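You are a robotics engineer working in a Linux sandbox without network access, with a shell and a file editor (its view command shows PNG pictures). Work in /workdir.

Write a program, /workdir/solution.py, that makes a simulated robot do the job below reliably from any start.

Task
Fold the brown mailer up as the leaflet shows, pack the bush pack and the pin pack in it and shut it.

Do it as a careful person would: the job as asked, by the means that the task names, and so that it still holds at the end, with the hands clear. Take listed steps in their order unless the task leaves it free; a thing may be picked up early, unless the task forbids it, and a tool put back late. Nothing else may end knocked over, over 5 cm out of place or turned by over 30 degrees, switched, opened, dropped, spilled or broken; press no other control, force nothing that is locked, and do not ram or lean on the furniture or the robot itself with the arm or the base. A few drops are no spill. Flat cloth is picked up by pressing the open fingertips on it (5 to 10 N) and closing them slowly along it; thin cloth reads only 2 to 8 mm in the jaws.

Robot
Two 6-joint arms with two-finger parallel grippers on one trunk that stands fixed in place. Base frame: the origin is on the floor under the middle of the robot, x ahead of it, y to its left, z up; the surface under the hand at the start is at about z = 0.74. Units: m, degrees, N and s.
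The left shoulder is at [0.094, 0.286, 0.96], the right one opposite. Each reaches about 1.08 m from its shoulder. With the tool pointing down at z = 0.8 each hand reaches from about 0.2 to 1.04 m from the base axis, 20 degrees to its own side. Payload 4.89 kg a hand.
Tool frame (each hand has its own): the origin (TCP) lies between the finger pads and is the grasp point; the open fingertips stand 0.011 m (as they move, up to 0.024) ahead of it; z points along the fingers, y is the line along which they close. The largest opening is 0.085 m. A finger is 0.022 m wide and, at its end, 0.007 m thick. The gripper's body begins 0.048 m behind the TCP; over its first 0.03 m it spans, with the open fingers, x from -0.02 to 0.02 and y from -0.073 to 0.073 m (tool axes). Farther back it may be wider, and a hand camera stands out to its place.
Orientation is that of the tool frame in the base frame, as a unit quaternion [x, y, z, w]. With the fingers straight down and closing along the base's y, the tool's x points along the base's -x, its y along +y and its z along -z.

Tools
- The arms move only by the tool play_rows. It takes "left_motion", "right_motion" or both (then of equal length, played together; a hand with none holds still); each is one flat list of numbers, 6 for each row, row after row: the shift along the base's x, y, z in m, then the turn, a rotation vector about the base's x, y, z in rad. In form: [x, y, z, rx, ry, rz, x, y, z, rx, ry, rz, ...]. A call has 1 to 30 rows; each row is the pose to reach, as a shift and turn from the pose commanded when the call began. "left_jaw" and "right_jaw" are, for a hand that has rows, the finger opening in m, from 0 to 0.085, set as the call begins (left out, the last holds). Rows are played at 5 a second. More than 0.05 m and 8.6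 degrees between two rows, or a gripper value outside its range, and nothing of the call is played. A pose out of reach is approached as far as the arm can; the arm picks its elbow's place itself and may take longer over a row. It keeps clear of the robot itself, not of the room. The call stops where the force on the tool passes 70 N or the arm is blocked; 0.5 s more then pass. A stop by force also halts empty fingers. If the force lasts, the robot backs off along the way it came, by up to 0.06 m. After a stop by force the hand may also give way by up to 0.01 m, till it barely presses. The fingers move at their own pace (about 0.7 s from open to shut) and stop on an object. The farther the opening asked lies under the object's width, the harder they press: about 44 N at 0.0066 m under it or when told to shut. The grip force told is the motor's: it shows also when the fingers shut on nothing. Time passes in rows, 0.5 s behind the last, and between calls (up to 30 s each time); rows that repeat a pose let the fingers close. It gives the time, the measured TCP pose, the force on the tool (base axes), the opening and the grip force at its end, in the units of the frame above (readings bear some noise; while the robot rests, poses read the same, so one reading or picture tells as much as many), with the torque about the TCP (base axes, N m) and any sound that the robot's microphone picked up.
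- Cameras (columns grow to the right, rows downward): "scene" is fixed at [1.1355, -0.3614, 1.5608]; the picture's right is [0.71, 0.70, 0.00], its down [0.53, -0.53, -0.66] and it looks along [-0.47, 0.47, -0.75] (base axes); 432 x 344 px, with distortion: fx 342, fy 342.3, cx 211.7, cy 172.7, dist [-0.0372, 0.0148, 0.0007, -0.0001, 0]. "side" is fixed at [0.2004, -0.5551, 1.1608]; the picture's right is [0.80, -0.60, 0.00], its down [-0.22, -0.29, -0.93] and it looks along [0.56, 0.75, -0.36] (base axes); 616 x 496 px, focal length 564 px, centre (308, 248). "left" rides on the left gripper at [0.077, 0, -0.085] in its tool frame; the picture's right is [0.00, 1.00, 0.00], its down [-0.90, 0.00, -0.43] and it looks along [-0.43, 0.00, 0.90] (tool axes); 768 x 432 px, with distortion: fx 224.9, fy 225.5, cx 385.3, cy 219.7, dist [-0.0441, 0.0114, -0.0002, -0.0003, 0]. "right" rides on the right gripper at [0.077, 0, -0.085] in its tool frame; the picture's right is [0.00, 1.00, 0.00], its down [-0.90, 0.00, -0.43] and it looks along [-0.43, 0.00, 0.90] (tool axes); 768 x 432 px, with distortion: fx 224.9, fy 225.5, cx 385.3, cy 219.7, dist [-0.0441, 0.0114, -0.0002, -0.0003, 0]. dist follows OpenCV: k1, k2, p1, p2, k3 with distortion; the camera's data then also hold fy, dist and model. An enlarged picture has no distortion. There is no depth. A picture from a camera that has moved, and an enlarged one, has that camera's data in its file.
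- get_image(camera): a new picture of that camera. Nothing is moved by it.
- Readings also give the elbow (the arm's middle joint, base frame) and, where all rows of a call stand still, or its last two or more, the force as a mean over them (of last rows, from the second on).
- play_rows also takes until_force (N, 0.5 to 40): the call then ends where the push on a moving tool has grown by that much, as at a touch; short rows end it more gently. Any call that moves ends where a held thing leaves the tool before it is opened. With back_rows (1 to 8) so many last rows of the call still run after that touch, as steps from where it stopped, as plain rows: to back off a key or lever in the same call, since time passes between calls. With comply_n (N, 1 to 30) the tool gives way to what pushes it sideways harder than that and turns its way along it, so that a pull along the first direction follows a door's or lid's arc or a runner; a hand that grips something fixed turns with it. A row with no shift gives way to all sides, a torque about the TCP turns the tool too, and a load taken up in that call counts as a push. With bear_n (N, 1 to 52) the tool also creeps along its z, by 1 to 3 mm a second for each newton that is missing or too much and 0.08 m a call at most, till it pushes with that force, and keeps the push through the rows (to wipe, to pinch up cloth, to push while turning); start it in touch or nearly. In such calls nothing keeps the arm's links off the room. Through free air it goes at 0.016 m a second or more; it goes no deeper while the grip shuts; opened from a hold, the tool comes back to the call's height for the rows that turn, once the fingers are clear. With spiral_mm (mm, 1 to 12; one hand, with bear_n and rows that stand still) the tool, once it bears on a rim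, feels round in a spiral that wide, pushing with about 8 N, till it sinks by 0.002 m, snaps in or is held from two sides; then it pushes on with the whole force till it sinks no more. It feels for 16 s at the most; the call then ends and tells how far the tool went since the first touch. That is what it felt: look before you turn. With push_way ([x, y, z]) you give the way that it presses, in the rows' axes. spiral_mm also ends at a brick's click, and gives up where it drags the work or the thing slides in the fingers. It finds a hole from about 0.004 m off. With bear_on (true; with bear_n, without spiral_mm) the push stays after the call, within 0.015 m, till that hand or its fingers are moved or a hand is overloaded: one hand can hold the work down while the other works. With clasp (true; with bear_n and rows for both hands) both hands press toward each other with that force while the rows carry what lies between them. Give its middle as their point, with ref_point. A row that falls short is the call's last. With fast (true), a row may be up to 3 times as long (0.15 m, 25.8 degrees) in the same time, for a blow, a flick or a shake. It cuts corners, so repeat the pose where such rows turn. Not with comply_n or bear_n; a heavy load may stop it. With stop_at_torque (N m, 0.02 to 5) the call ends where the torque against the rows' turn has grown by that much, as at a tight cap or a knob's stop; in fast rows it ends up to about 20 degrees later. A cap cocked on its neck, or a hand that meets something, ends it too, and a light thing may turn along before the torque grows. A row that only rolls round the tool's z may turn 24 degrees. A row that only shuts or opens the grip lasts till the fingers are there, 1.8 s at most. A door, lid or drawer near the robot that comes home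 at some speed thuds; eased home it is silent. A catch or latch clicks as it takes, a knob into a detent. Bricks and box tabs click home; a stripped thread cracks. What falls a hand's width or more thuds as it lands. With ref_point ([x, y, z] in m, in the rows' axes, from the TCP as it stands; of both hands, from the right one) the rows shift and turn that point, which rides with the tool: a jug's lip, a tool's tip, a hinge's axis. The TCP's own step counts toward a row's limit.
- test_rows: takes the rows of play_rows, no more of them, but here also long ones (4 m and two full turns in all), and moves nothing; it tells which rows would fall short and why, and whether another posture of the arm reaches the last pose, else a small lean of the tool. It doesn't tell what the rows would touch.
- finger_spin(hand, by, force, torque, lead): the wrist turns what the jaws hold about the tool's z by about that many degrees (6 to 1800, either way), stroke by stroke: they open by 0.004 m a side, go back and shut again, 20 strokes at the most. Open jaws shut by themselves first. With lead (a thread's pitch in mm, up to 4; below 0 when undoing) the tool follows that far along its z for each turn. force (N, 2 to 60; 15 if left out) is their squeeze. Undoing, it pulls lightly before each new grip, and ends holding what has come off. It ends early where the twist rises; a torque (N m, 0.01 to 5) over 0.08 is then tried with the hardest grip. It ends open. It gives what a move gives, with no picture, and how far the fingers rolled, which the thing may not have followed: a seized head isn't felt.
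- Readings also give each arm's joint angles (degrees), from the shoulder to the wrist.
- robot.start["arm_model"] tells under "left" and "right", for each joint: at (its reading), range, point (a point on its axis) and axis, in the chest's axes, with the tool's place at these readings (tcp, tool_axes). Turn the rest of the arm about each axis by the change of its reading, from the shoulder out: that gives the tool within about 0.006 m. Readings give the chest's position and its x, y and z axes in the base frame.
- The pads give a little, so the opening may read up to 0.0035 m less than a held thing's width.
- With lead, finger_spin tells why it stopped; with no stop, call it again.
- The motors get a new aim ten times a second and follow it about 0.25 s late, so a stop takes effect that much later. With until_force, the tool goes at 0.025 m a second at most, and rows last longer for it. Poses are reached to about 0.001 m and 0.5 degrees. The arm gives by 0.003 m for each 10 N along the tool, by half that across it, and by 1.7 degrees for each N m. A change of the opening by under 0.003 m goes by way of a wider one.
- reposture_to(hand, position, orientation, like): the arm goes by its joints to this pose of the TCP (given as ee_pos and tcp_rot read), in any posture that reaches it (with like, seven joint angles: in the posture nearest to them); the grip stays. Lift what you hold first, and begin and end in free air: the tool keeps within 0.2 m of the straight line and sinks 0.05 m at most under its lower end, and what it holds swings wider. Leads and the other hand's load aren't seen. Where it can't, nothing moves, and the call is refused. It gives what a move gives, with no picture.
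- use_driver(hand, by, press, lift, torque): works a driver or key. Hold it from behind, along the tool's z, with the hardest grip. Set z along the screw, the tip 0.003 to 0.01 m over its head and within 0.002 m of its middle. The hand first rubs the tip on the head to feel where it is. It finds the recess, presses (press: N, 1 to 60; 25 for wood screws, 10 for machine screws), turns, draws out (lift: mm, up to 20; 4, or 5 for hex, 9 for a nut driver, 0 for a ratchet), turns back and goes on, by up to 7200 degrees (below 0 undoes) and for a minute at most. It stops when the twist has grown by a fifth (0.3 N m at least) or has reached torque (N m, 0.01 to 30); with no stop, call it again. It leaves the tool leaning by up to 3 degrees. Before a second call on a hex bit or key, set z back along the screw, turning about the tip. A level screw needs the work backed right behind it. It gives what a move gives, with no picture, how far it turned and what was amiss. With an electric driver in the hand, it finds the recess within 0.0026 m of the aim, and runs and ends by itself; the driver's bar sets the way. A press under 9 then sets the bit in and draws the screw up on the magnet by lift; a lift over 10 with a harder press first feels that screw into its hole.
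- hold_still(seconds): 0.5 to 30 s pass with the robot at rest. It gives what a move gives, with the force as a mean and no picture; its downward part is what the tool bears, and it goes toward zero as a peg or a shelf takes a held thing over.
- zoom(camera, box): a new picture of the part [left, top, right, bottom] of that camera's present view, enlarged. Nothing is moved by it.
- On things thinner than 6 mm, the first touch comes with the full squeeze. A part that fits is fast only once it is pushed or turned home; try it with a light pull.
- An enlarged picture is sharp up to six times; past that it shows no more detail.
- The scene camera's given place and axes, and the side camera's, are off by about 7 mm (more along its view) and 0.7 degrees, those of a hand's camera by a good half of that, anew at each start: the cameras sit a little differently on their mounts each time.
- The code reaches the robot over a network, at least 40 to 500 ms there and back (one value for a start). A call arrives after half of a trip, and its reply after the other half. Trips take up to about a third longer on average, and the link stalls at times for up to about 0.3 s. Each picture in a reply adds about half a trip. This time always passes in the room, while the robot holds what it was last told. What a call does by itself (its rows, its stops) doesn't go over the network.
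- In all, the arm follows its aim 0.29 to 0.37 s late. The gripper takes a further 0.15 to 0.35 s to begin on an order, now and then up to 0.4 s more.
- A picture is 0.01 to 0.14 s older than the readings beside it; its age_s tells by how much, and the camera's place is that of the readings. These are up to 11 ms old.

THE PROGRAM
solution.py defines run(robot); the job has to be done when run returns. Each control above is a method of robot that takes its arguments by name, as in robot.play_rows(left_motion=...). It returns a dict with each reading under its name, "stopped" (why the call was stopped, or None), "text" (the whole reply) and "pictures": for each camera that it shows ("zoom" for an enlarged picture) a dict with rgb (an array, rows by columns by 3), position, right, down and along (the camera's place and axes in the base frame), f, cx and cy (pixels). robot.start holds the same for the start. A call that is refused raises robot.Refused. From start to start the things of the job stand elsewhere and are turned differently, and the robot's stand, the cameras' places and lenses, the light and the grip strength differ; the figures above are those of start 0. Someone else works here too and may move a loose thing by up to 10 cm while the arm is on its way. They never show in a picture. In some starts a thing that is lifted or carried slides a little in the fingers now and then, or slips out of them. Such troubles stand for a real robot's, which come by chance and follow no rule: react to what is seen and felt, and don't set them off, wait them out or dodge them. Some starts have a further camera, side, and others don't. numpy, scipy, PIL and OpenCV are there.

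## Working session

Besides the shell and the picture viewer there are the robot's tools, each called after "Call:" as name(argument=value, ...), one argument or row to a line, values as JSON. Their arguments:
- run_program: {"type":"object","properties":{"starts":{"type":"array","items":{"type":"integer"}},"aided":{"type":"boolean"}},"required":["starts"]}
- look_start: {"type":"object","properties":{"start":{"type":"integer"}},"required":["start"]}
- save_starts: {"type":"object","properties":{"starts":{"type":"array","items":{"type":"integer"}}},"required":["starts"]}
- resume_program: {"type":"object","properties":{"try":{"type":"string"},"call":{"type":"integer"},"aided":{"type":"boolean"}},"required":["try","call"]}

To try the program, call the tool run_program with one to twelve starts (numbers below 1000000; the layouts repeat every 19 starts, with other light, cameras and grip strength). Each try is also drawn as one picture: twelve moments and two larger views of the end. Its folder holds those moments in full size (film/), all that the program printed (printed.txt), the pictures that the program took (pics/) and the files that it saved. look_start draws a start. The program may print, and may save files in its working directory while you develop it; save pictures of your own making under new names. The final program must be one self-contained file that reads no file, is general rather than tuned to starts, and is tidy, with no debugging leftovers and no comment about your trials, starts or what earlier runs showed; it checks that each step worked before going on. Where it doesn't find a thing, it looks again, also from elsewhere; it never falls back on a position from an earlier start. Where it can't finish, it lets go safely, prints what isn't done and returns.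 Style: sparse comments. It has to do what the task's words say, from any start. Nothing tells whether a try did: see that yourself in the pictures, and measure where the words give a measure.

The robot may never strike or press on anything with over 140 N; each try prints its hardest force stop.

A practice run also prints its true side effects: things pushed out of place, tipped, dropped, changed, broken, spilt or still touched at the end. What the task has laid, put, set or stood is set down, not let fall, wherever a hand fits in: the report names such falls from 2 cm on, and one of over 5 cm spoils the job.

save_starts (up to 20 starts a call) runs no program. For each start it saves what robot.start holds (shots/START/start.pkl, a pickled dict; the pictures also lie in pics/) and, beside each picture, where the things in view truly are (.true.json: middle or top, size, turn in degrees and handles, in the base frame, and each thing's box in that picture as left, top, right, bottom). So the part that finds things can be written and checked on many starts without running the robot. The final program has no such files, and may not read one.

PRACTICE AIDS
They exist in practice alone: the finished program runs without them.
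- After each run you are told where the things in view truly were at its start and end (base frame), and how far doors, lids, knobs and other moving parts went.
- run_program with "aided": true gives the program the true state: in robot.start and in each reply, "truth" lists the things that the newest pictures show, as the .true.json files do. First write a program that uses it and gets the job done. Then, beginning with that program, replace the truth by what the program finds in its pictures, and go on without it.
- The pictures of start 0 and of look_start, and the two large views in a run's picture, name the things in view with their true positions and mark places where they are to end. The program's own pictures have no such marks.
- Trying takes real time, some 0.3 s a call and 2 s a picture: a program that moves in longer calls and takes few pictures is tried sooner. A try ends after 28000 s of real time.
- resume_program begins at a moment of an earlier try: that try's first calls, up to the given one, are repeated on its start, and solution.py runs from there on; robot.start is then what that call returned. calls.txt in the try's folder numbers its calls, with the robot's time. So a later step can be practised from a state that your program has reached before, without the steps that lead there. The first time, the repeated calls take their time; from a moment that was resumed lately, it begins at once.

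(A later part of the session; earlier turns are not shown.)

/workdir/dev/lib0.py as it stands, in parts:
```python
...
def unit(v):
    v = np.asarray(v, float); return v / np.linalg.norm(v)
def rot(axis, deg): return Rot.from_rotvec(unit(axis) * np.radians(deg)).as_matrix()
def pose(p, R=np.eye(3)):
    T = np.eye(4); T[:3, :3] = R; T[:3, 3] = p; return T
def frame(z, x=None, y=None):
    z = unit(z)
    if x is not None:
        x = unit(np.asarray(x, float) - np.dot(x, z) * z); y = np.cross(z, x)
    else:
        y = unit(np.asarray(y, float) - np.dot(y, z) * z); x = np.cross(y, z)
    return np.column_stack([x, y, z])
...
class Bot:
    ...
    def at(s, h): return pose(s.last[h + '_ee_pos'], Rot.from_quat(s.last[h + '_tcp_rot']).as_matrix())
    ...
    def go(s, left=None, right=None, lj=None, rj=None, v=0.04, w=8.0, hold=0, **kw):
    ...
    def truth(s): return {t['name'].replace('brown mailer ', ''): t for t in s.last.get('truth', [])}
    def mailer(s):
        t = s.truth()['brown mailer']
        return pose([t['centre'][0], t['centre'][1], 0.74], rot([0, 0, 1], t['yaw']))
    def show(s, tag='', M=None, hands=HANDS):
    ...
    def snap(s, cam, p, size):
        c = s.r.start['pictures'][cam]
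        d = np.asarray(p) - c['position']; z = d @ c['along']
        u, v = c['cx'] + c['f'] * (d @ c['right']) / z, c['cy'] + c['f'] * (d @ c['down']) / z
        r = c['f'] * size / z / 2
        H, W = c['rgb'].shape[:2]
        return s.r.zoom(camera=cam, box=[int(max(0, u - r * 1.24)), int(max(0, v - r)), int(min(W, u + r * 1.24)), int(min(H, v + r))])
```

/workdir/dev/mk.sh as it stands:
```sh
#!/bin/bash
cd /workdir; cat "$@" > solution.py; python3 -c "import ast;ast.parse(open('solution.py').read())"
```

Call:
run_program(
  starts=[9],
  aided=true,
)

```text
start 9: the program ran to its end; ended at 115 s after 30 calls; force stops 0; side effects: spares box is still touched; picture: runs/007_start9/film.png
truly, at the start (base frame, m): brown mailer middle [0.802, 0.097, 0.741], turned -5.0 degrees; bush pack middle [0.652, 0.462, 0.748], turned 94.0 degrees; brown mailer inside top [0.802, 0.101, 0.743], turned -5.0 degrees; pin pack middle [0.692, -0.061, 0.748], turned 148.0 degrees; brown mailer left lid wing middle [0.719, 0.265, 0.741], turned to 0.0 degrees (shut 90.0, open 0.0); brown mailer left front ear middle [0.687, 0.028, 0.741], turned to -0.0 degrees (shut 90.0, open 0.0); brown mailer tuck flap middle [0.824, 0.33, 0.741], turned to -0.0 degrees (shut 90.0, open 0.0); brown mailer lid middle [0.817, 0.256, 0.741], turned to -0.0 degrees (shut 90.0, open 0.0); brown mailer left back ear middle [0.702, 0.185, 0.741], turned to 0.0 degrees (shut 90.0, open 0.0); brown mailer front wall middle [0.794, 0.017, 0.741], turned to 0.0 degrees (shut 90.0, open 0.0); brown mailer left wall top middle [0.652, 0.111, 0.741], turned to -0.0 degrees (shut 90.0, open 0.0); brown mailer left inner wall middle [0.621, 0.114, 0.741], turned to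 -0.0 degrees (shut 90.0, open 0.0); brown mailer left outer wall middle [0.685, 0.108, 0.741], turned to -0.0 degrees (shut 90.0, open 0.0); brown mailer back wall middle [0.809, 0.177, 0.741], turned to -0.0 degrees (shut 90.0, open 0.0); brown mailer right lid wing middle [0.914, 0.247, 0.741], turned to 0.0 degrees (shut 90.0, open 0.0); brown mailer right front ear middle [0.901, 0.008, 0.741], turned to -0.0 degrees (shut 90.0, open 0.0)
truly, at the end (base frame, m): brown mailer middle [0.804, 0.101, 0.741], turned -5.0 degrees; bush pack middle [0.652, 0.462, 0.748], turned 94.0 degrees; brown mailer inside top [0.804, 0.105, 0.743], turned -5.0 degrees; pin pack middle [0.692, -0.061, 0.748], turned 148.0 degrees; brown mailer back wall middle [0.811, 0.181, 0.741], turned to 0.0 degrees (shut 90.0, open 0.0); brown mailer front wall middle [0.796, 0.021, 0.742], turned to 0.1 degrees (shut 90.0, open 0.0); brown mailer left back ear middle [0.704, 0.19, 0.742], turned to 0.1 degrees (shut 90.0, open 0.0); brown mailer left outer wall middle [0.687, 0.112, 0.742], turned to 0.1 degrees (shut 90.0, open 0.0); brown mailer right front ear middle [0.903, 0.012, 0.742], turned to 0.0 degrees (shut 90.0, open 0.0); brown mailer left wall top middle [0.655, 0.115, 0.742], turned to -0.0 degrees (shut 90.0, open 0.0); brown mailer lid middle [0.819, 0.26, 0.742], turned to -0.0 degrees (shut 90.0, open 0.0); brown mailer left front ear middle [0.689, 0.032, 0.742], turned to 0.0 degrees (shut 90.0, open 0.0); brown mailer left lid wing middle [0.721, 0.269, 0.742], turned to 0.0 degrees (shut 90.0, open 0.0); brown mailer left inner wall middle [0.623, 0.118, 0.742], turned to -0.0 degrees (shut 90.0, open 0.0); brown mailer right back ear middle [0.918, 0.17, 0.742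], turned to 0.0 degrees (shut 90.0, open 0.0); brown mailer right outer wall middle [0.921, 0.09, 0.742], turned to 0.0 degrees (shut 90.0, open 0.0)
truly, parts that move: brown mailer left lid wing turns from 90 (shut) to 0 (open) degrees: 0 at the start, 0 to 0 on the way, 0 at the end; brown mailer left front ear turns from 90 (shut) to 0 (open) degrees: -0 at the start, -0 to -0 on the way, 0 at the end; brown mailer tuck flap turns from 90 (shut) to 0 (open) degrees: -0 at the start, -0 to -0 on the way, -0 at the end; brown mailer lid turns from 90 (shut) to 0 (open) degrees: -0 at the start, -0 to -0 on the way, -0 at the end; brown mailer left back ear turns from 90 (shut) to 0 (open) degrees: 0 at the start, 0 to 0.1 on the way, 0.1 at the end; brown mailer front wall turns from 90 (shut) to 0 (open) degrees: 0 at the start, 0 to 6.3 on the way, 0.1 at the end; brown mailer left wall top turns from 90 (shut) to 0 (open) degrees: -0 at the start, -0 to -0 on the way, -0 at the end; brown mailer left inner wall turns from 90 (shut) to 0 (open) degrees: -0 at the start, -0 to -0 on the way, -0 at the end
[hold] 7s  box[0.802, 0.097, 0.741] -5.0 t0 |l p-40.2,-8.7,28.4 F-7.7,0.0,26.4 |r p30.4,-126.3,36.1 F0.6,0.4,0.2
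[edge] 11s  |r p30.6,-120.5,23.9 F-1.0,-5.5,2.4
[a8] 14s fw=6 |r p30.8,-119.7,30.5 F1.7,-5.6,-2.6
[a16] 16s  |r p30.3,-116.1,39.5 F-0.5,0.6,0.1
[a26] 18s  |r p29.7,-112.2,48.8 F0.1,-0.3,0.4
[  released] 20s 
[again] 26s  box[0.803, 0.097, 0.741] -5.0 t0 |l p-39.5,-8.1,28.7 F-6.4,0.0,25.5 |r p30.3,-95.9,53.7 F0.7,-0.7,0.3
[u-0.020] 29s  |r p30.1,-84.2,54.1 F0.1,0.6,0.4
[  released] 31s 
[  later] 34s 
[u0.000] 39s  |r p29.9,-64.3,54.0 F-0.2,-0.6,0.0
[  released] 41s 
[  later] 44s 
[hold] 48s  box[0.803, 0.1, 0.741] -5.0 t0 |l p-40.3,37.8,28.6 F-4.4,-8.3,25.5 |r p29.7,-115.6,53.9 F0.1,0.3,-0.2
[u0.015] 54s  |r p30.0,-49.3,54.4 F0.4,0.1,0.4
[  released] 56s 
[  later] 59s 
[u0.030] 65s  |r p29.8,-34.2,54.4 F-0.3,-0.3,-0.2
[  released] 68s 
[  later] 71s 
[u0.045] 78s  box[0.803, 0.101, 0.741] -5.0 t0 |r p30.4,-19.1,54.5 F0.4,-0.3,0.1
[  released] 80s 
[  later] 84s 
[later] 115s  box[0.804, 0.101, 0.741] -5.0 t0 |l p-39.3,39.5,28.7 F-2.1,-3.4,25.0 |r p30.2,-114.9,54.6 F-0.2,-1.1,0.2
```

```bash
cd /workdir; cat > dev/e4.py <<'E'
def run(robot):
    b = Bot(robot); M = b.mailer()
    def tip(p, R, d=0.024, y=0, x=0): return M @ pose(np.array(p) - R @ [x, y, d], R)
    RL = rot([1,0,0], -25) @ frame([0,0,-1], x=[0,1,0]); RX = frame([0,0,-1], x=[0,-1,0])
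    X = 0.03; XH = -0.04
    b.go(left=tip([XH,-0.02,0.1], RL), right=tip([X,-0.127,0.1], RX), lj=0, rj=0)
    b.go(left=tip([XH,-0.02,0.010], RL), right=tip([X,-0.127,0.012], RX))
    Y = -0.1094; z = -0.0005
    def edge(y, z, t=0): return tip([X, y, z], rot([1,0,0], t) @ RX, x=-0.011)
    b.go(left=tip([XH,-0.02,-0.003], RL), right=edge(Y-0.005,z), v=0.003, hold=1); b.show('hold', M)
    b.go(right=edge(Y+0.005,z), v=0.002, hold=1); b.show('edge', M)
    L = 0.058
    def arc(a): 
        r = np.radians(a); return edge(-0.0515 - (L - 0.005) * np.cos(r), z + (L - 0.005) * np.sin(r), a * 0.7)
    a0 = 0
    for a in (8, 16, 26):
        b.go(right=[arc(x) for x in np.arange(a0 + 2, a + 1, 2)], hold=3); b.show('a%d' % a, M, ['right']); a0 = a
    b.go(right=edge(-0.125, 0.02, 18), v=0.01, hold=1); b.show('  released', M, [])
    if b.truth()['front wall']['now'] < 10: return
    b.go(right=edge(-0.125, 0.008, 18), v=0.01, hold=1)
    b.go(right=[edge(Y+0.008, 0.008, 18), edge(Y+0.018, 0.02, 18), edge(Y+0.025, 0.03, 10)], v=0.003, hold=3); b.show('again', M)
    zt = 0.03
    for amax in (-0.02, 0.0, 0.015, 0.03, 0.045):
        if amax == 0.015:
            b.go(left=[tip([XH,-0.02,0.02], RL), tip([XH,0.03,0.02], RL), tip([XH,0.03,0.010], RL)])
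            b.go(left=tip([XH,0.03,-0.003], RL), v=0.003); b.show('hold', M)
        b.go(right=edge(-0.053 + amax, zt), v=0.005, hold=8); b.show('u%.3f' % amax, M, ['right'])
        b.go(right=edge(-0.105, zt), v=0.015, hold=1); b.show('  released', M, [])
        b.last = robot.hold_still(seconds=3); b.show('  later', M, [])
    b.snap('scene', M[:3,3], 0.3)
    b.last = robot.hold_still(seconds=30); b.show('later', M)
E
dev/mk.sh dev/lib0.py dev/e4.py
```

```text
(no output)
```

Call:
run_program(
  starts=[9],
  aided=true,
)

```text
start 9: the program ran to its end; ended at 18 s after 8 calls; force stops 0; side effects: spares box is still touched; picture: runs/008_start9/film.png
truly, at the start (base frame, m): brown mailer middle [0.802, 0.097, 0.741], turned -5.0 degrees; bush pack middle [0.652, 0.462, 0.748], turned 94.0 degrees; brown mailer inside top [0.802, 0.101, 0.743], turned -5.0 degrees; pin pack middle [0.692, -0.061, 0.748], turned 148.0 degrees; brown mailer left lid wing middle [0.719, 0.265, 0.741], turned to 0.0 degrees (shut 90.0, open 0.0); brown mailer left front ear middle [0.687, 0.028, 0.741], turned to -0.0 degrees (shut 90.0, open 0.0); brown mailer tuck flap middle [0.824, 0.33, 0.741], turned to -0.0 degrees (shut 90.0, open 0.0); brown mailer lid middle [0.817, 0.256, 0.741], turned to -0.0 degrees (shut 90.0, open 0.0); brown mailer left back ear middle [0.702, 0.185, 0.741], turned to 0.0 degrees (shut 90.0, open 0.0); brown mailer front wall middle [0.794, 0.017, 0.741], turned to 0.0 degrees (shut 90.0, open 0.0); brown mailer left wall top middle [0.652, 0.111, 0.741], turned to -0.0 degrees (shut 90.0, open 0.0); brown mailer left inner wall middle [0.621, 0.114, 0.741], turned to -0.0 degrees (shut 90.0, open 0.0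); brown mailer left outer wall middle [0.685, 0.108, 0.741], turned to -0.0 degrees (shut 90.0, open 0.0); brown mailer back wall middle [0.809, 0.177, 0.741], turned to -0.0 degrees (shut 90.0, open 0.0); brown mailer right lid wing middle [0.914, 0.247, 0.741], turned to 0.0 degrees (shut 90.0, open 0.0); brown mailer right front ear middle [0.901, 0.008, 0.741], turned to -0.0 degrees (shut 90.0, open 0.0)
truly, at the end (base frame, m): brown mailer middle [0.803, 0.099, 0.741], turned -4.0 degrees; bush pack middle [0.652, 0.462, 0.748], turned 94.0 degrees; brown mailer inside top [0.803, 0.103, 0.743], turned -4.0 degrees; pin pack middle [0.692, -0.061, 0.748], turned 148.0 degrees; brown mailer front wall middle [0.797, 0.019, 0.741], turned to 0.0 degrees (shut 90.0, open 0.0); brown mailer left outer wall middle [0.686, 0.107, 0.741], turned to 0.0 degrees (shut 90.0, open 0.0); brown mailer left front ear middle [0.69, 0.028, 0.742], turned to 0.0 degrees (shut 90.0, open 0.0); brown mailer back wall middle [0.809, 0.179, 0.742], turned to 0.0 degrees (shut 90.0, open 0.0); brown mailer right front ear middle [0.904, 0.012, 0.742], turned to 0.0 degrees (shut 90.0, open 0.0); brown mailer left wall top middle [0.653, 0.109, 0.742], turned to -0.0 degrees (shut 90.0, open 0.0); brown mailer left back ear middle [0.701, 0.185, 0.742], turned to 0.0 degrees (shut 90.0, open 0.0); brown mailer left inner wall middle [0.622, 0.112, 0.742], turned to -0.0 degrees (shut 90.0, open 0.0); brown mailer right outer wall middle [0.92, 0.09, 0.741], turned to 0.0 degrees (shut 90.0, open 0.0); brown mailer right back ear middle [0.916, 0.17, 0.742], turned to 0.0 degrees (shut 90.0, open 0.0); brown mailer lid middle [0.814, 0.258, 0.742], turned to -0.0 degrees (shut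 90.0, open 0.0); brown mailer left lid wing middle [0.716, 0.265, 0.742], turned to 0.0 degrees (shut 90.0, open 0.0)
truly, parts that move: brown mailer left lid wing turns from 90 (shut) to 0 (open) degrees: 0 at the start, 0 to 0 on the way, 0 at the end; brown mailer left front ear turns from 90 (shut) to 0 (open) degrees: -0 at the start, -0 to -0 on the way, 0 at the end; brown mailer tuck flap turns from 90 (shut) to 0 (open) degrees: -0 at the start, -0 to -0 on the way, -0 at the end; brown mailer lid turns from 90 (shut) to 0 (open) degrees: -0 at the start, -0 to -0 on the way, -0 at the end; brown mailer left back ear turns from 90 (shut) to 0 (open) degrees: 0 at the start, 0 to 0 on the way, 0 at the end; brown mailer front wall turns from 90 (shut) to 0 (open) degrees: 0 at the start, 0 to 10.7 on the way, 0 at the end; brown mailer left wall top turns from 90 (shut) to 0 (open) degrees: -0 at the start, -0 to -0 on the way, -0 at the end; brown mailer left inner wall turns from 90 (shut) to 0 (open) degrees: -0 at the start, -0 to -0 on the way, -0 at the end
[hold] 7s  box[0.802, 0.097, 0.741] -5.0 t0 |l p-40.0,-8.8,28.4 F-7.7,1.5,21.5 |r p30.1,-124.9,24.5 F0.9,0.4,0.0
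[edge] 9s  box[0.803, 0.098, 0.741] -5.0 t0 |l p-39.6,-8.2,28.7 F-4.2,3.0,20.4 |r p30.9,-119.5,24.3 F1.4,-7.4,1.3
[a8] 11s fw=6 |r p30.6,-120.7,29.2 F3.0,-5.5,-0.6
[a16] 14s fw=11 box[0.803, 0.098, 0.741] -4.0 t0 |r p30.4,-121.5,34.1 F1.1,-6.3,-2.0
[a26] 16s  box[0.803, 0.099, 0.741] -4.0 t0 |r p29.5,-117.3,42.5 F0.6,0.4,-0.3
[  released] 18s
```

```bash
cd /workdir; cat > dev/e5.py <<'E'
def run(robot):
    b = Bot(robot); M = b.mailer()
    def tip(p, R, d=0.024, y=0, x=0): return M @ pose(np.array(p) - R @ [x, y, d], R)
    RL = frame([0,0,-1], x=[0,1,0]); RL = frame([0,0,-1], x=[0,-1,0])
    b.go(left=tip([-0.02,0.03,0.06], RL, 0.011), right=pose([0.55,-0.2,0.95], b.cmd['right'][:3,:3]))
    b.go(left=tip([-0.02,0.03,0.008], RL, 0.011)); b.show('pre', M, ['left'])
    b.go(left=tip([-0.02,0.03,-0.002], RL, 0.011), v=0.003, hold=1); b.show('press', M, ['left'])
    M = pose([-0.04,0,0]) @ M @ pose([0,0,0], rot([0,0,1], 6))
    b.go(left=tip([-0.02,0.03,-0.002], RL, 0.011), v=0.006, w=2, hold=1); b.show('dragged', M, ['left'])
    b.go(left=tip([-0.02,0.03,0.03], RL, 0.011), v=0.02); b.show('up', M, ['left'])
    M = b.mailer()
    RL = frame([0,0,-1], x=[0,1,0]); RL = rot([0,1,0], -25) @ frame([0,0,-1], x=[-1,0,0])
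    RX = frame([0,0,-1], x=[0,-1,0])
    X = 0.04
    def edge(y, z, t=50): return tip([X, y, z], rot([1,0,0], t) @ RX, x=-0.011)
    b.go(left=tip([-0.04,0.015,0.03], RL), right=edge(-0.14, 0.05), lj=0, rj=0)
    b.go(left=tip([-0.04,0.015,0.008], RL), right=edge(-0.125, -0.012))
    b.go(left=tip([-0.04,0.015,-0.004], RL), right=edge(-0.100, -0.012), v=0.004, hold=1); b.show('hold', M)
    r = 0.048
    def arc(a, t=50):
        q = np.radians(a); return edge(-0.0515 - r * np.cos(q) - 0.002 * np.sin(q), 0.0015 + r * np.sin(q) - 0.002 * np.cos(q), t)
    a0 = -10
    for a in (15, 30, 60, 90, 115, 140, 160):
        b.go(right=[arc(x) for x in np.arange(a0, a + 1, 5)], v=0.02, hold=6); b.show('a%d' % a, M, ['right'])
        a0 = max(a - 70, -5)
        b.go(right=[arc(x) for x in np.arange(a, a0 - 1, -10)], hold=1); b.show('  released', M, [])
        b.last = robot.hold_still(seconds=3); b.show('  later', M, [])
        a0 += 10
    b.snap('scene', M[:3,3], 0.3)
    b.last = robot.hold_still(seconds=20); b.show('later', M)
E
dev/mk.sh dev/lib0.py dev/e5.py
```

```text
(no output)
```

Call:
run_program(
  starts=[8],
  aided=true,
)

```text
start 8: the program ran to its end; ended at 113 s after 31 calls; force stops 0; side effects: spares box is still touched; spares box front is still touched; picture: runs/009_start8/film.png
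truly, at the start (base frame, m): brown mailer middle [0.758, 0.027, 0.741], turned -96.0 degrees; bush pack middle [0.817, 0.412, 0.748], turned -3.0 degrees; brown mailer inside top [0.762, 0.026, 0.743], turned -96.0 degrees; pin pack middle [0.767, -0.313, 0.748], turned -168.0 degrees; brown mailer left inner wall middle [0.776, 0.207, 0.741], turned to -0.0 degrees (shut 90.0, open 0.0); brown mailer left wall top middle [0.773, 0.176, 0.741], turned to -0.0 degrees (shut 90.0, open 0.0); brown mailer left front ear middle [0.69, 0.142, 0.741], turned to -0.0 degrees (shut 90.0, open 0.0); brown mailer right inner wall middle [0.739, -0.154, 0.741], turned to -0.0 degrees (shut 90.0, open 0.0); brown mailer left outer wall middle [0.77, 0.143, 0.741], turned to -0.0 degrees (shut 90.0, open 0.0); brown mailer right front ear middle [0.668, -0.072, 0.741], turned to -0.0 degrees (shut 90.0, open 0.0); brown mailer right wall top middle [0.743, -0.122, 0.741], turned to -0.0 degrees (shut 90.0, open 0.0); brown mailer right outer wall middle [0.746, -0.09, 0.741], turned to -0.0 degrees (shut 90.0, open 0.0); brown mailer left back ear middle [0.848, 0.125, 0.741], turned to 0.0 degrees (shut 90.0, open 0.0); brown mailer front wall middle [0.678, 0.035, 0.741], turned to 0.0 degrees (shut 90.0, open 0.0); brown mailer right back ear middle [0.826, -0.088, 0.741], turned to 0.0 degrees (shut 90.0, open 0.0); brown mailer left lid wing middle [0.927, 0.108, 0.741], turned to 0.0 degrees (shut 90.0, open 0.0)
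truly, at the end (base frame, m): brown mailer middle [0.73, 0.027, 0.741], turned -87.0 degrees; bush pack middle [0.817, 0.412, 0.748], turned -3.0 degrees; brown mailer inside top [0.734, 0.027, 0.743], turned -87.0 degrees; pin pack middle [0.767, -0.313, 0.748], turned -168.0 degrees; brown mailer front wall middle [0.699, 0.025, 0.761], turned to 136.9 degrees (shut 90.0, open 0.0); brown mailer left outer wall middle [0.725, 0.144, 0.742], turned to 0.1 degrees (shut 90.0, open 0.0); brown mailer left front ear middle [0.691, 0.132, 0.763], turned to -9.2 degrees (shut 90.0, open 0.0); brown mailer back wall middle [0.811, 0.03, 0.742], turned to 0.0 degrees (shut 90.0, open 0.0); brown mailer left back ear middle [0.804, 0.138, 0.742], turned to 0.1 degrees (shut 90.0, open 0.0); brown mailer right front ear middle [0.701, -0.082, 0.763], turned to -9.2 degrees (shut 90.0, open 0.0); brown mailer left wall top middle [0.723, 0.176, 0.742], turned to -0.0 degrees (shut 90.0, open 0.0); brown mailer right outer wall middle [0.735, -0.091, 0.742], turned to 0.0 degrees (shut 90.0, open 0.0); brown mailer left inner wall middle [0.722, 0.208, 0.742], turned to -0.0 degrees (shut 90.0, open 0.0); brown mailer left lid wing middle [0.885, 0.132, 0.742], turned to 0.1 degrees (shut 90.0, open 0.0); brown mailer right wall top middle [0.737, -0.123, 0.742], turned to -0.0 degrees (shut 90.0, open 0.0); brown mailer lid middle [0.889, 0.034, 0.742], turned to -0.1 degrees (shut 90.0, open 0.0)
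truly, parts that move: brown mailer left inner wall turns from 90 (shut) to 0 (open) degrees: -0 at the start, -0 to -0 on the way, -0 at the end; brown mailer left wall top turns from 90 (shut) to 0 (open) degrees: -0 at the start, -0 to -0 on the way, -0 at the end; brown mailer left front ear turns from 90 (shut) to 0 (open) degrees: -0 at the start, -25.6 to -0 on the way, -9.2 at the end; brown mailer right inner wall turns from 90 (shut) to 0 (open) degrees: -0 at the start, -0 to -0 on the way, -0 at the end; brown mailer left outer wall turns from 90 (shut) to 0 (open) degrees: -0 at the start, -0 to 0.1 on the way, 0.1 at the end; brown mailer right front ear turns from 90 (shut) to 0 (open) degrees: -0 at the start, -25.6 to -0 on the way, -9.2 at the end; brown mailer right wall top turns from 90 (shut) to 0 (open) degrees: -0 at the start, -0 to -0 on the way, -0 at the end; brown mailer right outer wall turns from 90 (shut) to 0 (open) degrees: -0 at the start, -0 to 0.2 on the way, 0 at the end
[pre] 5s  box[0.758, 0.027, 0.741] -96.0 t0 |l p-21.2,28.9,21.2 F0.7,-0.4,-0.5 g85.2
[press] 6s  |l p-20.2,29.9,13.6 F1.4,-2.5,7.0 g85.7
[dragged] 9s  box[0.725, 0.026, 0.741] -91.0 t0 |l p-19.6,32.0,13.0 F-0.2,2.9,9.0 g86.4
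[up] 11s  box[0.724, 0.026, 0.741] -91.0 t0 |l p-20.2,30.4,39.6 F-0.2,0.0,0.2 g85.2
[hold] 18s  |l p-50.5,15.9,28.4 F-0.8,-5.3,22.9 |r p39.9,-125.0,-4.3 F0.3,-0.3,-0.4
[a15] 22s fw=18 box[0.725, 0.026, 0.741] -91.0 t0 |r p40.8,-123.9,19.2 F1.6,-2.3,-2.7
[  released] 23s fw=6
[  later] 27s fw=6
[a30] 30s fw=29 |r p39.8,-119.2,29.8 F1.0,-2.0,-3.4
[  released] 32s fw=12
[  later] 36s fw=12
[a60] 40s fw=57 box[0.726, 0.026, 0.741] -91.0 t0 |r p39.3,-103.0,49.9 F2.0,-3.6,-1.8
[  released] 42s fw=28
[  later] 46s fw=28
[a90] 51s fw=86 |r p40.2,-79.1,57.5 F1.2,-4.1,2.2
[  released] 54s fw=44
[  later] 58s fw=44
[a115] 63s fw=111 box[0.726, 0.026, 0.741] -90.0 t0 |r p39.3,-57.9,54.0 F0.6,-1.9,2.1
[  released] 66s fw=59
[  later] 69s fw=59
[a140] 75s fw=128 box[0.729, 0.027, 0.741] -89.0 t0 |r p39.8,-42.6,45.8 F2.7,-8.5,8.9
[  released] 77s fw=128
[  later] 81s fw=128 box[0.728, 0.027, 0.741] -89.0 t0
[a160] 86s fw=146 lfe=-25 rfe=-25 box[0.73, 0.027, 0.741] -87.0 t0 |r p40.0,-36.1,38.5 F0.2,-10.2,22.6
[  released] 89s fw=137 lfe=-9 rfe=-9
[  later] 92s fw=137 lfe=-9 rfe=-9
[later] 113s fw=137 lfe=-9 rfe=-9 |l p-51.8,18.2,28.4 F-2.1,2.2,22.6 |r p39.0,-78.2,56.9 F-0.1,0.2,-0.3
```

```bash
cd /workdir; R=$(ls -d runs/* | tail -1); ls $R/film; python3 - <<'E'
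from PIL import Image
import glob
R=sorted(glob.glob('/workdir/runs/*'))[-1]
a=Image.open(R+'/film.png'); print(a.size)
a=a.crop((0,600,1280,1000)); z=Image.open(glob.glob(R+'/pics/*zoom.png')[0])
W=Image.new('RGB',(1280+z.width,400)); W.paste(a,(0,0)); W.paste(z,(1280,0)); W.save('/workdir/pics/s.png')
E
```

```text
00_0s.png
01_6s.png
02_22s.png
03_27s.png
04_42s.png
05_51s.png
06_63s.png
07_69s.png
08_81s.png
09_86s.png
10_113s.png
11_113s.png
(1280, 1000)
```

View /workdir/pics/s.png

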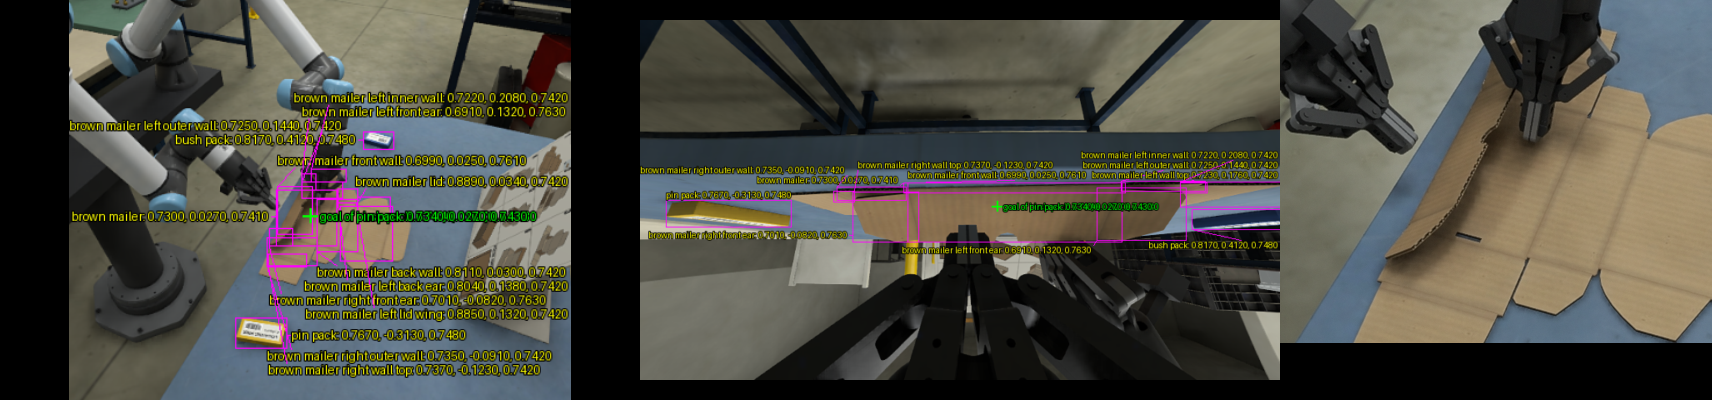

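```bash
cd /workdir; head -8 runs/009_start8/calls.txt; cat > dev/e6.py <<'E'
def run(robot):
    b = Bot(robot); M = b.mailer()
    def tip(p, R, d=0.024, y=0, x=0): return M @ pose(np.array(p) - R @ [x, y, d], R)
    RL = rot([0,1,0], -25) @ frame([0,0,-1], x=[-1,0,0])
    RX = frame([0,0,-1], x=[0,-1,0])
    X = 0.04
    def edge(y, z, t=50): return tip([X, y, z], rot([1,0,0], t) @ RX, x=-0.011)
    b.go(left=tip([-0.04,0.015,0.03], RL), right=edge(-0.14, 0.05), lj=0, rj=0)
    b.go(left=tip([-0.04,0.015,0.008], RL), right=edge(-0.125, -0.012))
    b.go(left=tip([-0.04,0.015,-0.004], RL), right=edge(-0.100, -0.012), v=0.004, hold=1)
    r = 0.048
    def arc(a):
        t = np.interp(a, [90, 150], [50, 10])
        q = np.radians(a); return edge(-0.0515 - r * np.cos(q) - 0.002 * np.sin(q), 0.0015 + r * np.sin(q) - 0.002 * np.cos(q), t)
    def fold(a0, a, a1, wait=0):
        b.go(right=[arc(x) for x in np.arange(a0, a + 1, 10 if (a - a0) % 10 == 0 else 5)], v=0.02, hold=2)
        if wait: b.last = robot.hold_still(seconds=wait)
        b.show('a%d' % a, M, ['right'])
        b.go(right=[arc(x) for x in np.arange(a, a1 - 1, -10)], hold=1); b.show('  released', M, [])
    fold(-10, 100, 40); fold(40, 100, 40); fold(40, 100, 40); fold(40, 100, 40, 20)
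    b.go(left=[tip([-0.04,0.015,0.02], RL), tip([-0.04,0.07,0.02], RL), tip([-0.04,0.07,0.008], RL)])
    b.go(left=tip([-0.04,0.07,-0.004], RL), v=0.004)
    fold(40, 130, 50); fold(50, 140, 50); fold(50, 155, 55); fold(55, 170, 60)
    b.snap('scene', M[:3,3], 0.3)
E
dev/mk.sh dev/lib0.py dev/e6.py
```

```text
1 3.5 s play_rows
2 4.6 s play_rows
3 6.3 s play_rows
4 9.0 s play_rows
5 11.1 s play_rows
6 14.3 s play_rows
7 15.4 s play_rows
8 17.8 s play_rows
```

Call:
resume_program(
  try="009_start8",
  call=5,
  aided=true,
)

```text
start 8: the program crashed; ended at 92 s after 22 calls; force stops 0; side effects: spares box back is still touched; picture: runs/010_start8/film.png
truly, at the start (base frame, m): brown mailer middle [0.758, 0.027, 0.741], turned -96.0 degrees; bush pack middle [0.817, 0.412, 0.748], turned -3.0 degrees; brown mailer inside top [0.762, 0.026, 0.743], turned -96.0 degrees; pin pack middle [0.767, -0.313, 0.748], turned -168.0 degrees; brown mailer left inner wall middle [0.776, 0.207, 0.741], turned to -0.0 degrees (shut 90.0, open 0.0); brown mailer left wall top middle [0.773, 0.176, 0.741], turned to -0.0 degrees (shut 90.0, open 0.0); brown mailer left front ear middle [0.69, 0.142, 0.741], turned to -0.0 degrees (shut 90.0, open 0.0); brown mailer right inner wall middle [0.739, -0.154, 0.741], turned to -0.0 degrees (shut 90.0, open 0.0); brown mailer left outer wall middle [0.77, 0.143, 0.741], turned to -0.0 degrees (shut 90.0, open 0.0); brown mailer right front ear middle [0.668, -0.072, 0.741], turned to -0.0 degrees (shut 90.0, open 0.0); brown mailer right wall top middle [0.743, -0.122, 0.741], turned to -0.0 degrees (shut 90.0, open 0.0); brown mailer right outer wall middle [0.746, -0.09, 0.741], turned to -0.0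 degrees (shut 90.0, open 0.0); brown mailer left back ear middle [0.848, 0.125, 0.741], turned to 0.0 degrees (shut 90.0, open 0.0); brown mailer front wall middle [0.678, 0.035, 0.741], turned to 0.0 degrees (shut 90.0, open 0.0); brown mailer right back ear middle [0.826, -0.088, 0.741], turned to 0.0 degrees (shut 90.0, open 0.0); brown mailer left lid wing middle [0.927, 0.108, 0.741], turned to 0.0 degrees (shut 90.0, open 0.0)
truly, at the end (base frame, m): brown mailer middle [0.731, 0.023, 0.742], turned -88.0 degrees; bush pack middle [0.817, 0.412, 0.748], turned -3.0 degrees; brown mailer inside top [0.735, 0.023, 0.743], turned -88.0 degrees; pin pack middle [0.767, -0.313, 0.748], turned -168.0 degrees; brown mailer back wall middle [0.812, 0.026, 0.741], turned to 0.3 degrees (shut 90.0, open 0.0); brown mailer left back ear middle [0.806, 0.133, 0.742], turned to 0.1 degrees (shut 90.0, open 0.0); brown mailer front wall middle [0.676, 0.021, 0.771], turned to 82.7 degrees (shut 90.0, open 0.0); brown mailer right front ear middle [0.678, -0.086, 0.769], turned to -7.5 degrees (shut 90.0, open 0.0); brown mailer left outer wall middle [0.727, 0.14, 0.742], turned to 0.0 degrees (shut 90.0, open 0.0); brown mailer left lid wing middle [0.887, 0.127, 0.742], turned to 0.1 degrees (shut 90.0, open 0.0); brown mailer lid middle [0.891, 0.029, 0.742], turned to 0.1 degrees (shut 90.0, open 0.0); brown mailer left wall top middle [0.725, 0.173, 0.742], turned to 0.0 degrees (shut 90.0, open 0.0); brown mailer left front ear middle [0.669, 0.128, 0.769], turned to -7.5 degrees (shut 90.0, open 0.0); brown mailer left inner wall middle [0.724, 0.204, 0.742], turned to -0.0 degrees (shut 90.0, open 0.0); brown mailer right outer wall middle [0.736, -0.094, 0.742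], turned to 0.0 degrees (shut 90.0, open 0.0); brown mailer right back ear middle [0.815, -0.081, 0.742], turned to 0.1 degrees (shut 90.0, open 0.0)
truly, parts that move: brown mailer left inner wall turns from 90 (shut) to 0 (open) degrees: -0 at the start, -0 to -0 on the way, -0 at the end; brown mailer left wall top turns from 90 (shut) to 0 (open) degrees: -0 at the start, -0 to -0 on the way, 0 at the end; brown mailer left front ear turns from 90 (shut) to 0 (open) degrees: -0 at the start, -18.3 to -0 on the way, -7.5 at the end; brown mailer right inner wall turns from 90 (shut) to 0 (open) degrees: -0 at the start, -0 to -0 on the way, -0 at the end; brown mailer left outer wall turns from 90 (shut) to 0 (open) degrees: -0 at the start, -0 to 0.3 on the way, 0 at the end; brown mailer right front ear turns from 90 (shut) to 0 (open) degrees: -0 at the start, -18.3 to -0 on the way, -7.5 at the end; brown mailer right wall top turns from 90 (shut) to 0 (open) degrees: -0 at the start, -0 to -0 on the way, 0 at the end; brown mailer right outer wall turns from 90 (shut) to 0 (open) degrees: -0 at the start, -0 to 0.2 on the way, 0 at the end
[a100] 21s fw=95 box[0.726, 0.026, 0.741] -90.0 t0 |r p41.2,-69.9,61.7 F0.0,-3.9,1.1
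[  released] 24s fw=48
[a100] 26s fw=94 |r p40.0,-71.0,59.1 F-0.9,-3.6,-0.3
[  released] 29s fw=50
[a100] 31s fw=94 |r p39.7,-70.5,60.3 F-0.9,-1.5,0.1
[  released] 34s fw=52
[a100] 57s fw=94 |r p39.9,-70.3,60.6 F1.0,-2.6,-0.1
[  released] 59s fw=54
[a130] 65s fw=122 box[0.729, 0.024, 0.742] -89.0 t0 |r p40.6,-41.7,58.5 F-1.1,-2.4,1.0
[  released] 68s bw=1 fw=63 box[0.729, 0.024, 0.742] -89.0 t1
[a140] 71s fw=131 box[0.729, 0.024, 0.742] -89.0 t0 |r p40.5,-33.9,55.1 F-0.8,-1.8,1.0
[  released] 74s bw=1 fw=70 box[0.729, 0.024, 0.742] -89.0 t1
[a155] 80s fw=141 lfe=-8 rfe=-8 box[0.73, 0.023, 0.741] -88.0 t0 |r p39.6,-24.4,51.4 F0.9,-6.7,9.6
[  released] 83s fw=77 lfe=-1 rfe=-1 box[0.73, 0.023, 0.742] -88.0 t0
[a170] 89s fw=146 lfe=-18 rfe=-18 box[0.731, 0.023, 0.741] -88.0 t0 |r p40.5,-21.9,46.9 F2.4,-13.4,26.4
[  released] 92s fw=83 lfe=-8 rfe=-8 box[0.731, 0.023, 0.742] -88.0 t0
Traceback (most recent call last):
  File "solution.py", line 111, in run
    b.snap('scene', M[:3,3], 0.3)
    ~~~~~~^^^^^^^^^^^^^^^^^^^^^^^
  File "solution.py", line 82, in snap
    c = s.r.start['pictures'][cam]
        ~~~~~~~~~~~~~~~~~~~~~^^^^^
KeyError: 'scene'
```

```bash
cd /workdir; python3 - <<'E'
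s=open('dev/lib0.py').read()
s=s.replace("        c = s.r.start['pictures'][cam]\n","""        if not hasattr(s, 'cams'): s.cams = dict(s.r.start['pictures'])
        if cam not in s.cams: s.cams[cam] = s.r.get_image(camera=cam)['pictures'][cam]
        c = s.cams[cam]
""")
open('dev/lib0.py','w').write(s)
s=open('dev/e6.py').read()
a=s.index("    fold(-10, 100, 40);")
s=s[:a]+'''    b.go(right=[arc(x) for x in np.arange(-10, 81, 10)], v=0.02)
    b.go(left=[tip([-0.04,0.015,0.02], RL), tip([-0.04,0.045,0.02], RL), tip([-0.04,0.045,0.008], RL)])
    b.go(left=tip([-0.04,0.045,-0.004], RL), v=0.004)
    fold(80, 140, 60)
    for lo, n in ((120, 6), (100, 4), (70, 1), (70, 3), (70, 3), (70, 6)):
        up = [arc(x) for x in np.arange(lo, 141, 10)]
        b.go(right=[arc(x) for x in np.arange(60, lo, 10)] + (up + up[-1:] + up[::-1]) * n + [arc(x) for x in np.arange(lo, 59, -10)], hold=1); b.show('cycles %d x%d' % (lo, n), M, [])
    fold(60, 140, 60)
    fold(60, 110, 60)
'''
open('dev/e7.py','w').write(s)
E
dev/mk.sh dev/lib0.py dev/e7.py
```

```text
(no output)
```

Call:
resume_program(
  try="009_start8",
  call=5,
  aided=true,
)

```text
start 8: the program ran to its end; ended at 118 s after 25 calls; force stops 0; side effects: spares box is still touched; picture: runs/011_start8/film.png
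truly, at the start (base frame, m): brown mailer middle [0.758, 0.027, 0.741], turned -96.0 degrees; bush pack middle [0.817, 0.412, 0.748], turned -3.0 degrees; brown mailer inside top [0.762, 0.026, 0.743], turned -96.0 degrees; pin pack middle [0.767, -0.313, 0.748], turned -168.0 degrees; brown mailer left inner wall middle [0.776, 0.207, 0.741], turned to -0.0 degrees (shut 90.0, open 0.0); brown mailer left wall top middle [0.773, 0.176, 0.741], turned to -0.0 degrees (shut 90.0, open 0.0); brown mailer left front ear middle [0.69, 0.142, 0.741], turned to -0.0 degrees (shut 90.0, open 0.0); brown mailer right inner wall middle [0.739, -0.154, 0.741], turned to -0.0 degrees (shut 90.0, open 0.0); brown mailer left outer wall middle [0.77, 0.143, 0.741], turned to -0.0 degrees (shut 90.0, open 0.0); brown mailer right front ear middle [0.668, -0.072, 0.741], turned to -0.0 degrees (shut 90.0, open 0.0); brown mailer right wall top middle [0.743, -0.122, 0.741], turned to -0.0 degrees (shut 90.0, open 0.0); brown mailer right outer wall middle [0.746, -0.09, 0.741], turned to -0.0 degrees (shut 90.0, open 0.0); brown mailer left back ear middle [0.848, 0.125, 0.741], turned to 0.0 degrees (shut 90.0, open 0.0); brown mailer front wall middle [0.678, 0.035, 0.741], turned to 0.0 degrees (shut 90.0, open 0.0); brown mailer right back ear middle [0.826, -0.088, 0.741], turned to 0.0 degrees (shut 90.0, open 0.0); brown mailer left lid wing middle [0.927, 0.108, 0.741], turned to 0.0 degrees (shut 90.0, open 0.0)
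truly, at the end (base frame, m): brown mailer middle [0.767, 0.03, 0.741], turned -76.0 degrees; bush pack middle [0.817, 0.412, 0.748], turned -3.0 degrees; brown mailer inside top [0.771, 0.031, 0.743], turned -76.0 degrees; pin pack middle [0.767, -0.313, 0.748], turned -168.0 degrees; brown mailer left outer wall middle [0.738, 0.144, 0.742], turned to 0.4 degrees (shut 90.0, open 0.0); brown mailer back wall middle [0.845, 0.05, 0.742], turned to 0.0 degrees (shut 90.0, open 0.0); brown mailer front wall middle [0.693, 0.011, 0.756], turned to 30.1 degrees (shut 90.0, open 0.0); brown mailer left back ear middle [0.818, 0.153, 0.742], turned to 0.8 degrees (shut 90.0, open 0.0); brown mailer left wall top middle [0.731, 0.175, 0.742], turned to 0.0 degrees (shut 90.0, open 0.0); brown mailer left front ear middle [0.668, 0.116, 0.755], turned to 0.0 degrees (shut 90.0, open 0.0); brown mailer right front ear middle [0.72, -0.093, 0.755], turned to -0.0 degrees (shut 90.0, open 0.0); brown mailer left inner wall middle [0.723, 0.206, 0.742], turned to 0.0 degrees (shut 90.0, open 0.0); brown mailer lid middle [0.922, 0.069, 0.742], turned to -0.0 degrees (shut 90.0, open 0.0); brown mailer left lid wing middle [0.898, 0.164, 0.742], turned to 1.0 degrees (shut 90.0, open 0.0); brown mailer right outer wall middle [0.796, -0.084, 0.742], turned to 0.1 degrees (shut 90.0, open 0.0); brown mailer right back ear middle [0.87, -0.055, 0.742], turned to 0.0 degrees (shut 90.0, open 0.0)
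truly, parts that move: brown mailer left inner wall turns from 90 (shut) to 0 (open) degrees: -0 at the start, -0 to -0 on the way, 0 at the end; brown mailer left wall top turns from 90 (shut) to 0 (open) degrees: -0 at the start, -0 to 0.1 on the way, 0 at the end; brown mailer left front ear turns from 90 (shut) to 0 (open) degrees: -0 at the start, -0 to -0 on the way, 0 at the end; brown mailer right inner wall turns from 90 (shut) to 0 (open) degrees: -0 at the start, -0 to -0 on the way, -0 at the end; brown mailer left outer wall turns from 90 (shut) to 0 (open) degrees: -0 at the start, -0 to 0.5 on the way, 0.4 at the end; brown mailer right front ear turns from 90 (shut) to 0 (open) degrees: -0 at the start, -0 to -0 on the way, -0 at the end; brown mailer right wall top turns from 90 (shut) to 0 (open) degrees: -0 at the start, -0 to -0 on the way, -0 at the end; brown mailer right outer wall turns from 90 (shut) to 0 (open) degrees: -0 at the start, -0 to 0.2 on the way, 0.1 at the end
[a140] 26s fw=35 lbe=1 llw=1 box[0.758, 0.031, 0.741] -83.0 t0 |r p40.2,-31.9,53.4 F0.0,-0.3,-0.4
[  released] 29s fw=34 lbe=1 llw=1
[cycles 120 x6] 41s fw=35 lbe=1 llw=1 box[0.76, 0.031, 0.741] -82.0 t0
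[cycles 100 x4] 54s fw=32 lbe=1 llw=1 box[0.764, 0.031, 0.741] -79.0 t0
[cycles 70 x1] 59s fw=33 lbe=1 llw=1 box[0.765, 0.031, 0.741] -78.0 t0
[cycles 70 x3] 71s fw=30 lbe=1 llw=1 box[0.768, 0.031, 0.741] -76.0 t0
[cycles 70 x3] 84s fw=30 lbe=1 llw=1 box[0.767, 0.03, 0.741] -76.0 t0
[cycles 70 x6] 108s fw=30 lbe=1 llw=1
[a140] 111s fw=30 lbe=1 llw=1 |r p40.6,-34.0,56.3 F0.6,-0.3,0.6
[  released] 114s fw=30 lbe=1 llw=1
[a110] 116s fw=30 lbe=1 llw=1 |r p41.0,-60.7,61.1 F0.3,-0.1,0.0
[  released] 118s fw=30 lbe=1 llw=1
```

```bash
cd /workdir; python3 - <<'E'
s=open('dev/e7.py').read()
s=s.replace("    b.go(right=[arc(x) for x in np.arange(-10, 81, 10)], v=0.02)\n","    fold(-10, 80, 20)\n").replace("fold(80, 140, 60)","fold(20, 140, 60)").replace("((120, 6), (100, 4), (70, 1), (70, 3), (70, 3), (70, 6))","((120, 4), (100, 3), (70, 1), (70, 3), (70, 3))")
open('dev/e7.py','w').write(s)
E
dev/mk.sh dev/lib0.py dev/e7.py
```

```text
(no output)
```

Call:
resume_program(
  try="009_start8",
  call=5,
  aided=true,
)

```text
start 8: the program ran to its end; ended at 93 s after 22 calls; force stops 0; side effects: spares box is still touched; picture: runs/012_start8/film.png
truly, at the start (base frame, m): brown mailer middle [0.758, 0.027, 0.741], turned -96.0 degrees; bush pack middle [0.817, 0.412, 0.748], turned -3.0 degrees; brown mailer inside top [0.762, 0.026, 0.743], turned -96.0 degrees; pin pack middle [0.767, -0.313, 0.748], turned -168.0 degrees; brown mailer left inner wall middle [0.776, 0.207, 0.741], turned to -0.0 degrees (shut 90.0, open 0.0); brown mailer left wall top middle [0.773, 0.176, 0.741], turned to -0.0 degrees (shut 90.0, open 0.0); brown mailer left front ear middle [0.69, 0.142, 0.741], turned to -0.0 degrees (shut 90.0, open 0.0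); brown mailer right inner wall middle [0.739, -0.154, 0.741], turned to -0.0 degrees (shut 90.0, open 0.0); brown mailer left outer wall middle [0.77, 0.143, 0.741], turned to -0.0 degrees (shut 90.0, open 0.0); brown mailer right front ear middle [0.668, -0.072, 0.741], turned to -0.0 degrees (shut 90.0, open 0.0); brown mailer right wall top middle [0.743, -0.122, 0.741], turned to -0.0 degrees (shut 90.0, open 0.0); brown mailer right outer wall middle [0.746, -0.09, 0.741], turned to -0.0 degrees (shut 90.0, open 0.0); brown mailer left back ear middle [0.848, 0.125, 0.741], turned to 0.0 degrees (shut 90.0, open 0.0); brown mailer front wall middle [0.678, 0.035, 0.741], turned to 0.0 degrees (shut 90.0, open 0.0); brown mailer right back ear middle [0.826, -0.088, 0.741], turned to 0.0 degrees (shut 90.0, open 0.0); brown mailer left lid wing middle [0.927, 0.108, 0.741], turned to 0.0 degrees (shut 90.0, open 0.0)
truly, at the end (base frame, m): brown mailer middle [0.73, 0.025, 0.741], turned -87.0 degrees; bush pack middle [0.817, 0.412, 0.748], turned -3.0 degrees; brown mailer inside top [0.734, 0.025, 0.743], turned -87.0 degrees; pin pack middle [0.767, -0.313, 0.748], turned -168.0 degrees; brown mailer front wall middle [0.672, 0.022, 0.769], turned to 75.4 degrees (shut 90.0, open 0.0); brown mailer back wall middle [0.811, 0.028, 0.742], turned to 0.2 degrees (shut 90.0, open 0.0); brown mailer left back ear middle [0.804, 0.135, 0.742], turned to 0.1 degrees (shut 90.0, open 0.0); brown mailer left outer wall middle [0.725, 0.142, 0.742], turned to 0.2 degrees (shut 90.0, open 0.0); brown mailer right front ear middle [0.676, -0.085, 0.768], turned to 0.0 degrees (shut 90.0, open 0.0); brown mailer left wall top middle [0.724, 0.174, 0.742], turned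 to -0.0 degrees (shut 90.0, open 0.0); brown mailer left front ear middle [0.667, 0.129, 0.768], turned to 0.0 degrees (shut 90.0, open 0.0); brown mailer left lid wing middle [0.885, 0.13, 0.742], turned to 0.0 degrees (shut 90.0, open 0.0); brown mailer lid middle [0.889, 0.032, 0.742], turned to -0.0 degrees (shut 90.0, open 0.0); brown mailer left inner wall middle [0.722, 0.206, 0.742], turned to -0.0 degrees (shut 90.0, open 0.0); brown mailer right outer wall middle [0.735, -0.093, 0.742], turned to 0.3 degrees (shut 90.0, open 0.0); brown mailer right back ear middle [0.814, -0.079, 0.742], turned to 0.0 degrees (shut 90.0, open 0.0)
truly, parts that move: brown mailer left inner wall turns from 90 (shut) to 0 (open) degrees: -0 at the start, -0 to -0 on the way, -0 at the end; brown mailer left wall top turns from 90 (shut) to 0 (open) degrees: -0 at the start, -0 to -0 on the way, -0 at the end; brown mailer left front ear turns from 90 (shut) to 0 (open) degrees: -0 at the start, -0 to -0 on the way, 0 at the end; brown mailer right inner wall turns from 90 (shut) to 0 (open) degrees: -0 at the start, -0 to -0 on the way, -0 at the end; brown mailer left outer wall turns from 90 (shut) to 0 (open) degrees: -0 at the start, -0 to 0.2 on the way, 0.2 at the end; brown mailer right front ear turns from 90 (shut) to 0 (open) degrees: -0 at the start, -0 to -0 on the way, 0 at the end; brown mailer right wall top turns from 90 (shut) to 0 (open) degrees: -0 at the start, -0 to -0 on the way, -0 at the end; brown mailer right outer wall turns from 90 (shut) to 0 (open) degrees: -0 at the start, -0 to 0.3 on the way, 0.3 at the end
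[a80] 21s fw=75 box[0.726, 0.026, 0.741] -90.0 t0 |r p41.5,-87.9,56.9 F0.9,-3.7,-2.0
[  released] 23s fw=37
[a140] 30s fw=129 box[0.729, 0.025, 0.741] -88.0 t0 |r p38.1,-34.5,56.4 F-0.4,-3.5,1.5
[  released] 33s fw=67
[cycles 120 x4] 42s fw=72 box[0.73, 0.025, 0.741] -88.0 t0
[cycles 100 x3] 53s fw=74
[cycles 70 x1] 58s fw=74
[cycles 70 x3] 70s fw=75
[cycles 70 x3] 83s fw=75
[a140] 86s fw=129 |r p40.0,-34.5,54.3 F-1.2,-2.4,2.1
[  released] 88s fw=75
[a110] 91s fw=98 box[0.73, 0.025, 0.742] -88.0 t0 |r p41.0,-60.4,60.1 F-1.1,-1.0,-0.4
[  released] 93s fw=75 box[0.73, 0.025, 0.741] -87.0 t0
```

```bash
cd /workdir; cat > dev/e8.py <<'E'
def run(robot):
    b = Bot(robot); c = robot.start['pictures']['side']
    b.go(left=pose([0.72,0.62,1.1], b.cmd['left'][:3,:3]))
    p = np.array([0.68, 0.08, 0.90]); view = unit(p + [0,0,0.06] - c['position'])
    z = unit(np.array([0,0,-1.]) + view[2] * view)
    out = []
    for R, j in ((frame(z, x=-view), 0.0), (frame(z, x=-view), 0.035), (frame(z, y=view), 0.0)):
        b.go(right=pose(p, R), rj=j, hold=4)
        r = b.snap('side', p - 0.10 * z, 0.30); out.append(b.at('right').tolist())
        r = b.snap('side', p - 0.025 * z, 0.12); out.append(b.at('right').tolist())
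    json.dump(out, open('poses.json', 'w'))
E
dev/mk.sh dev/lib0.py dev/e8.py
```

```text
(no output)
```

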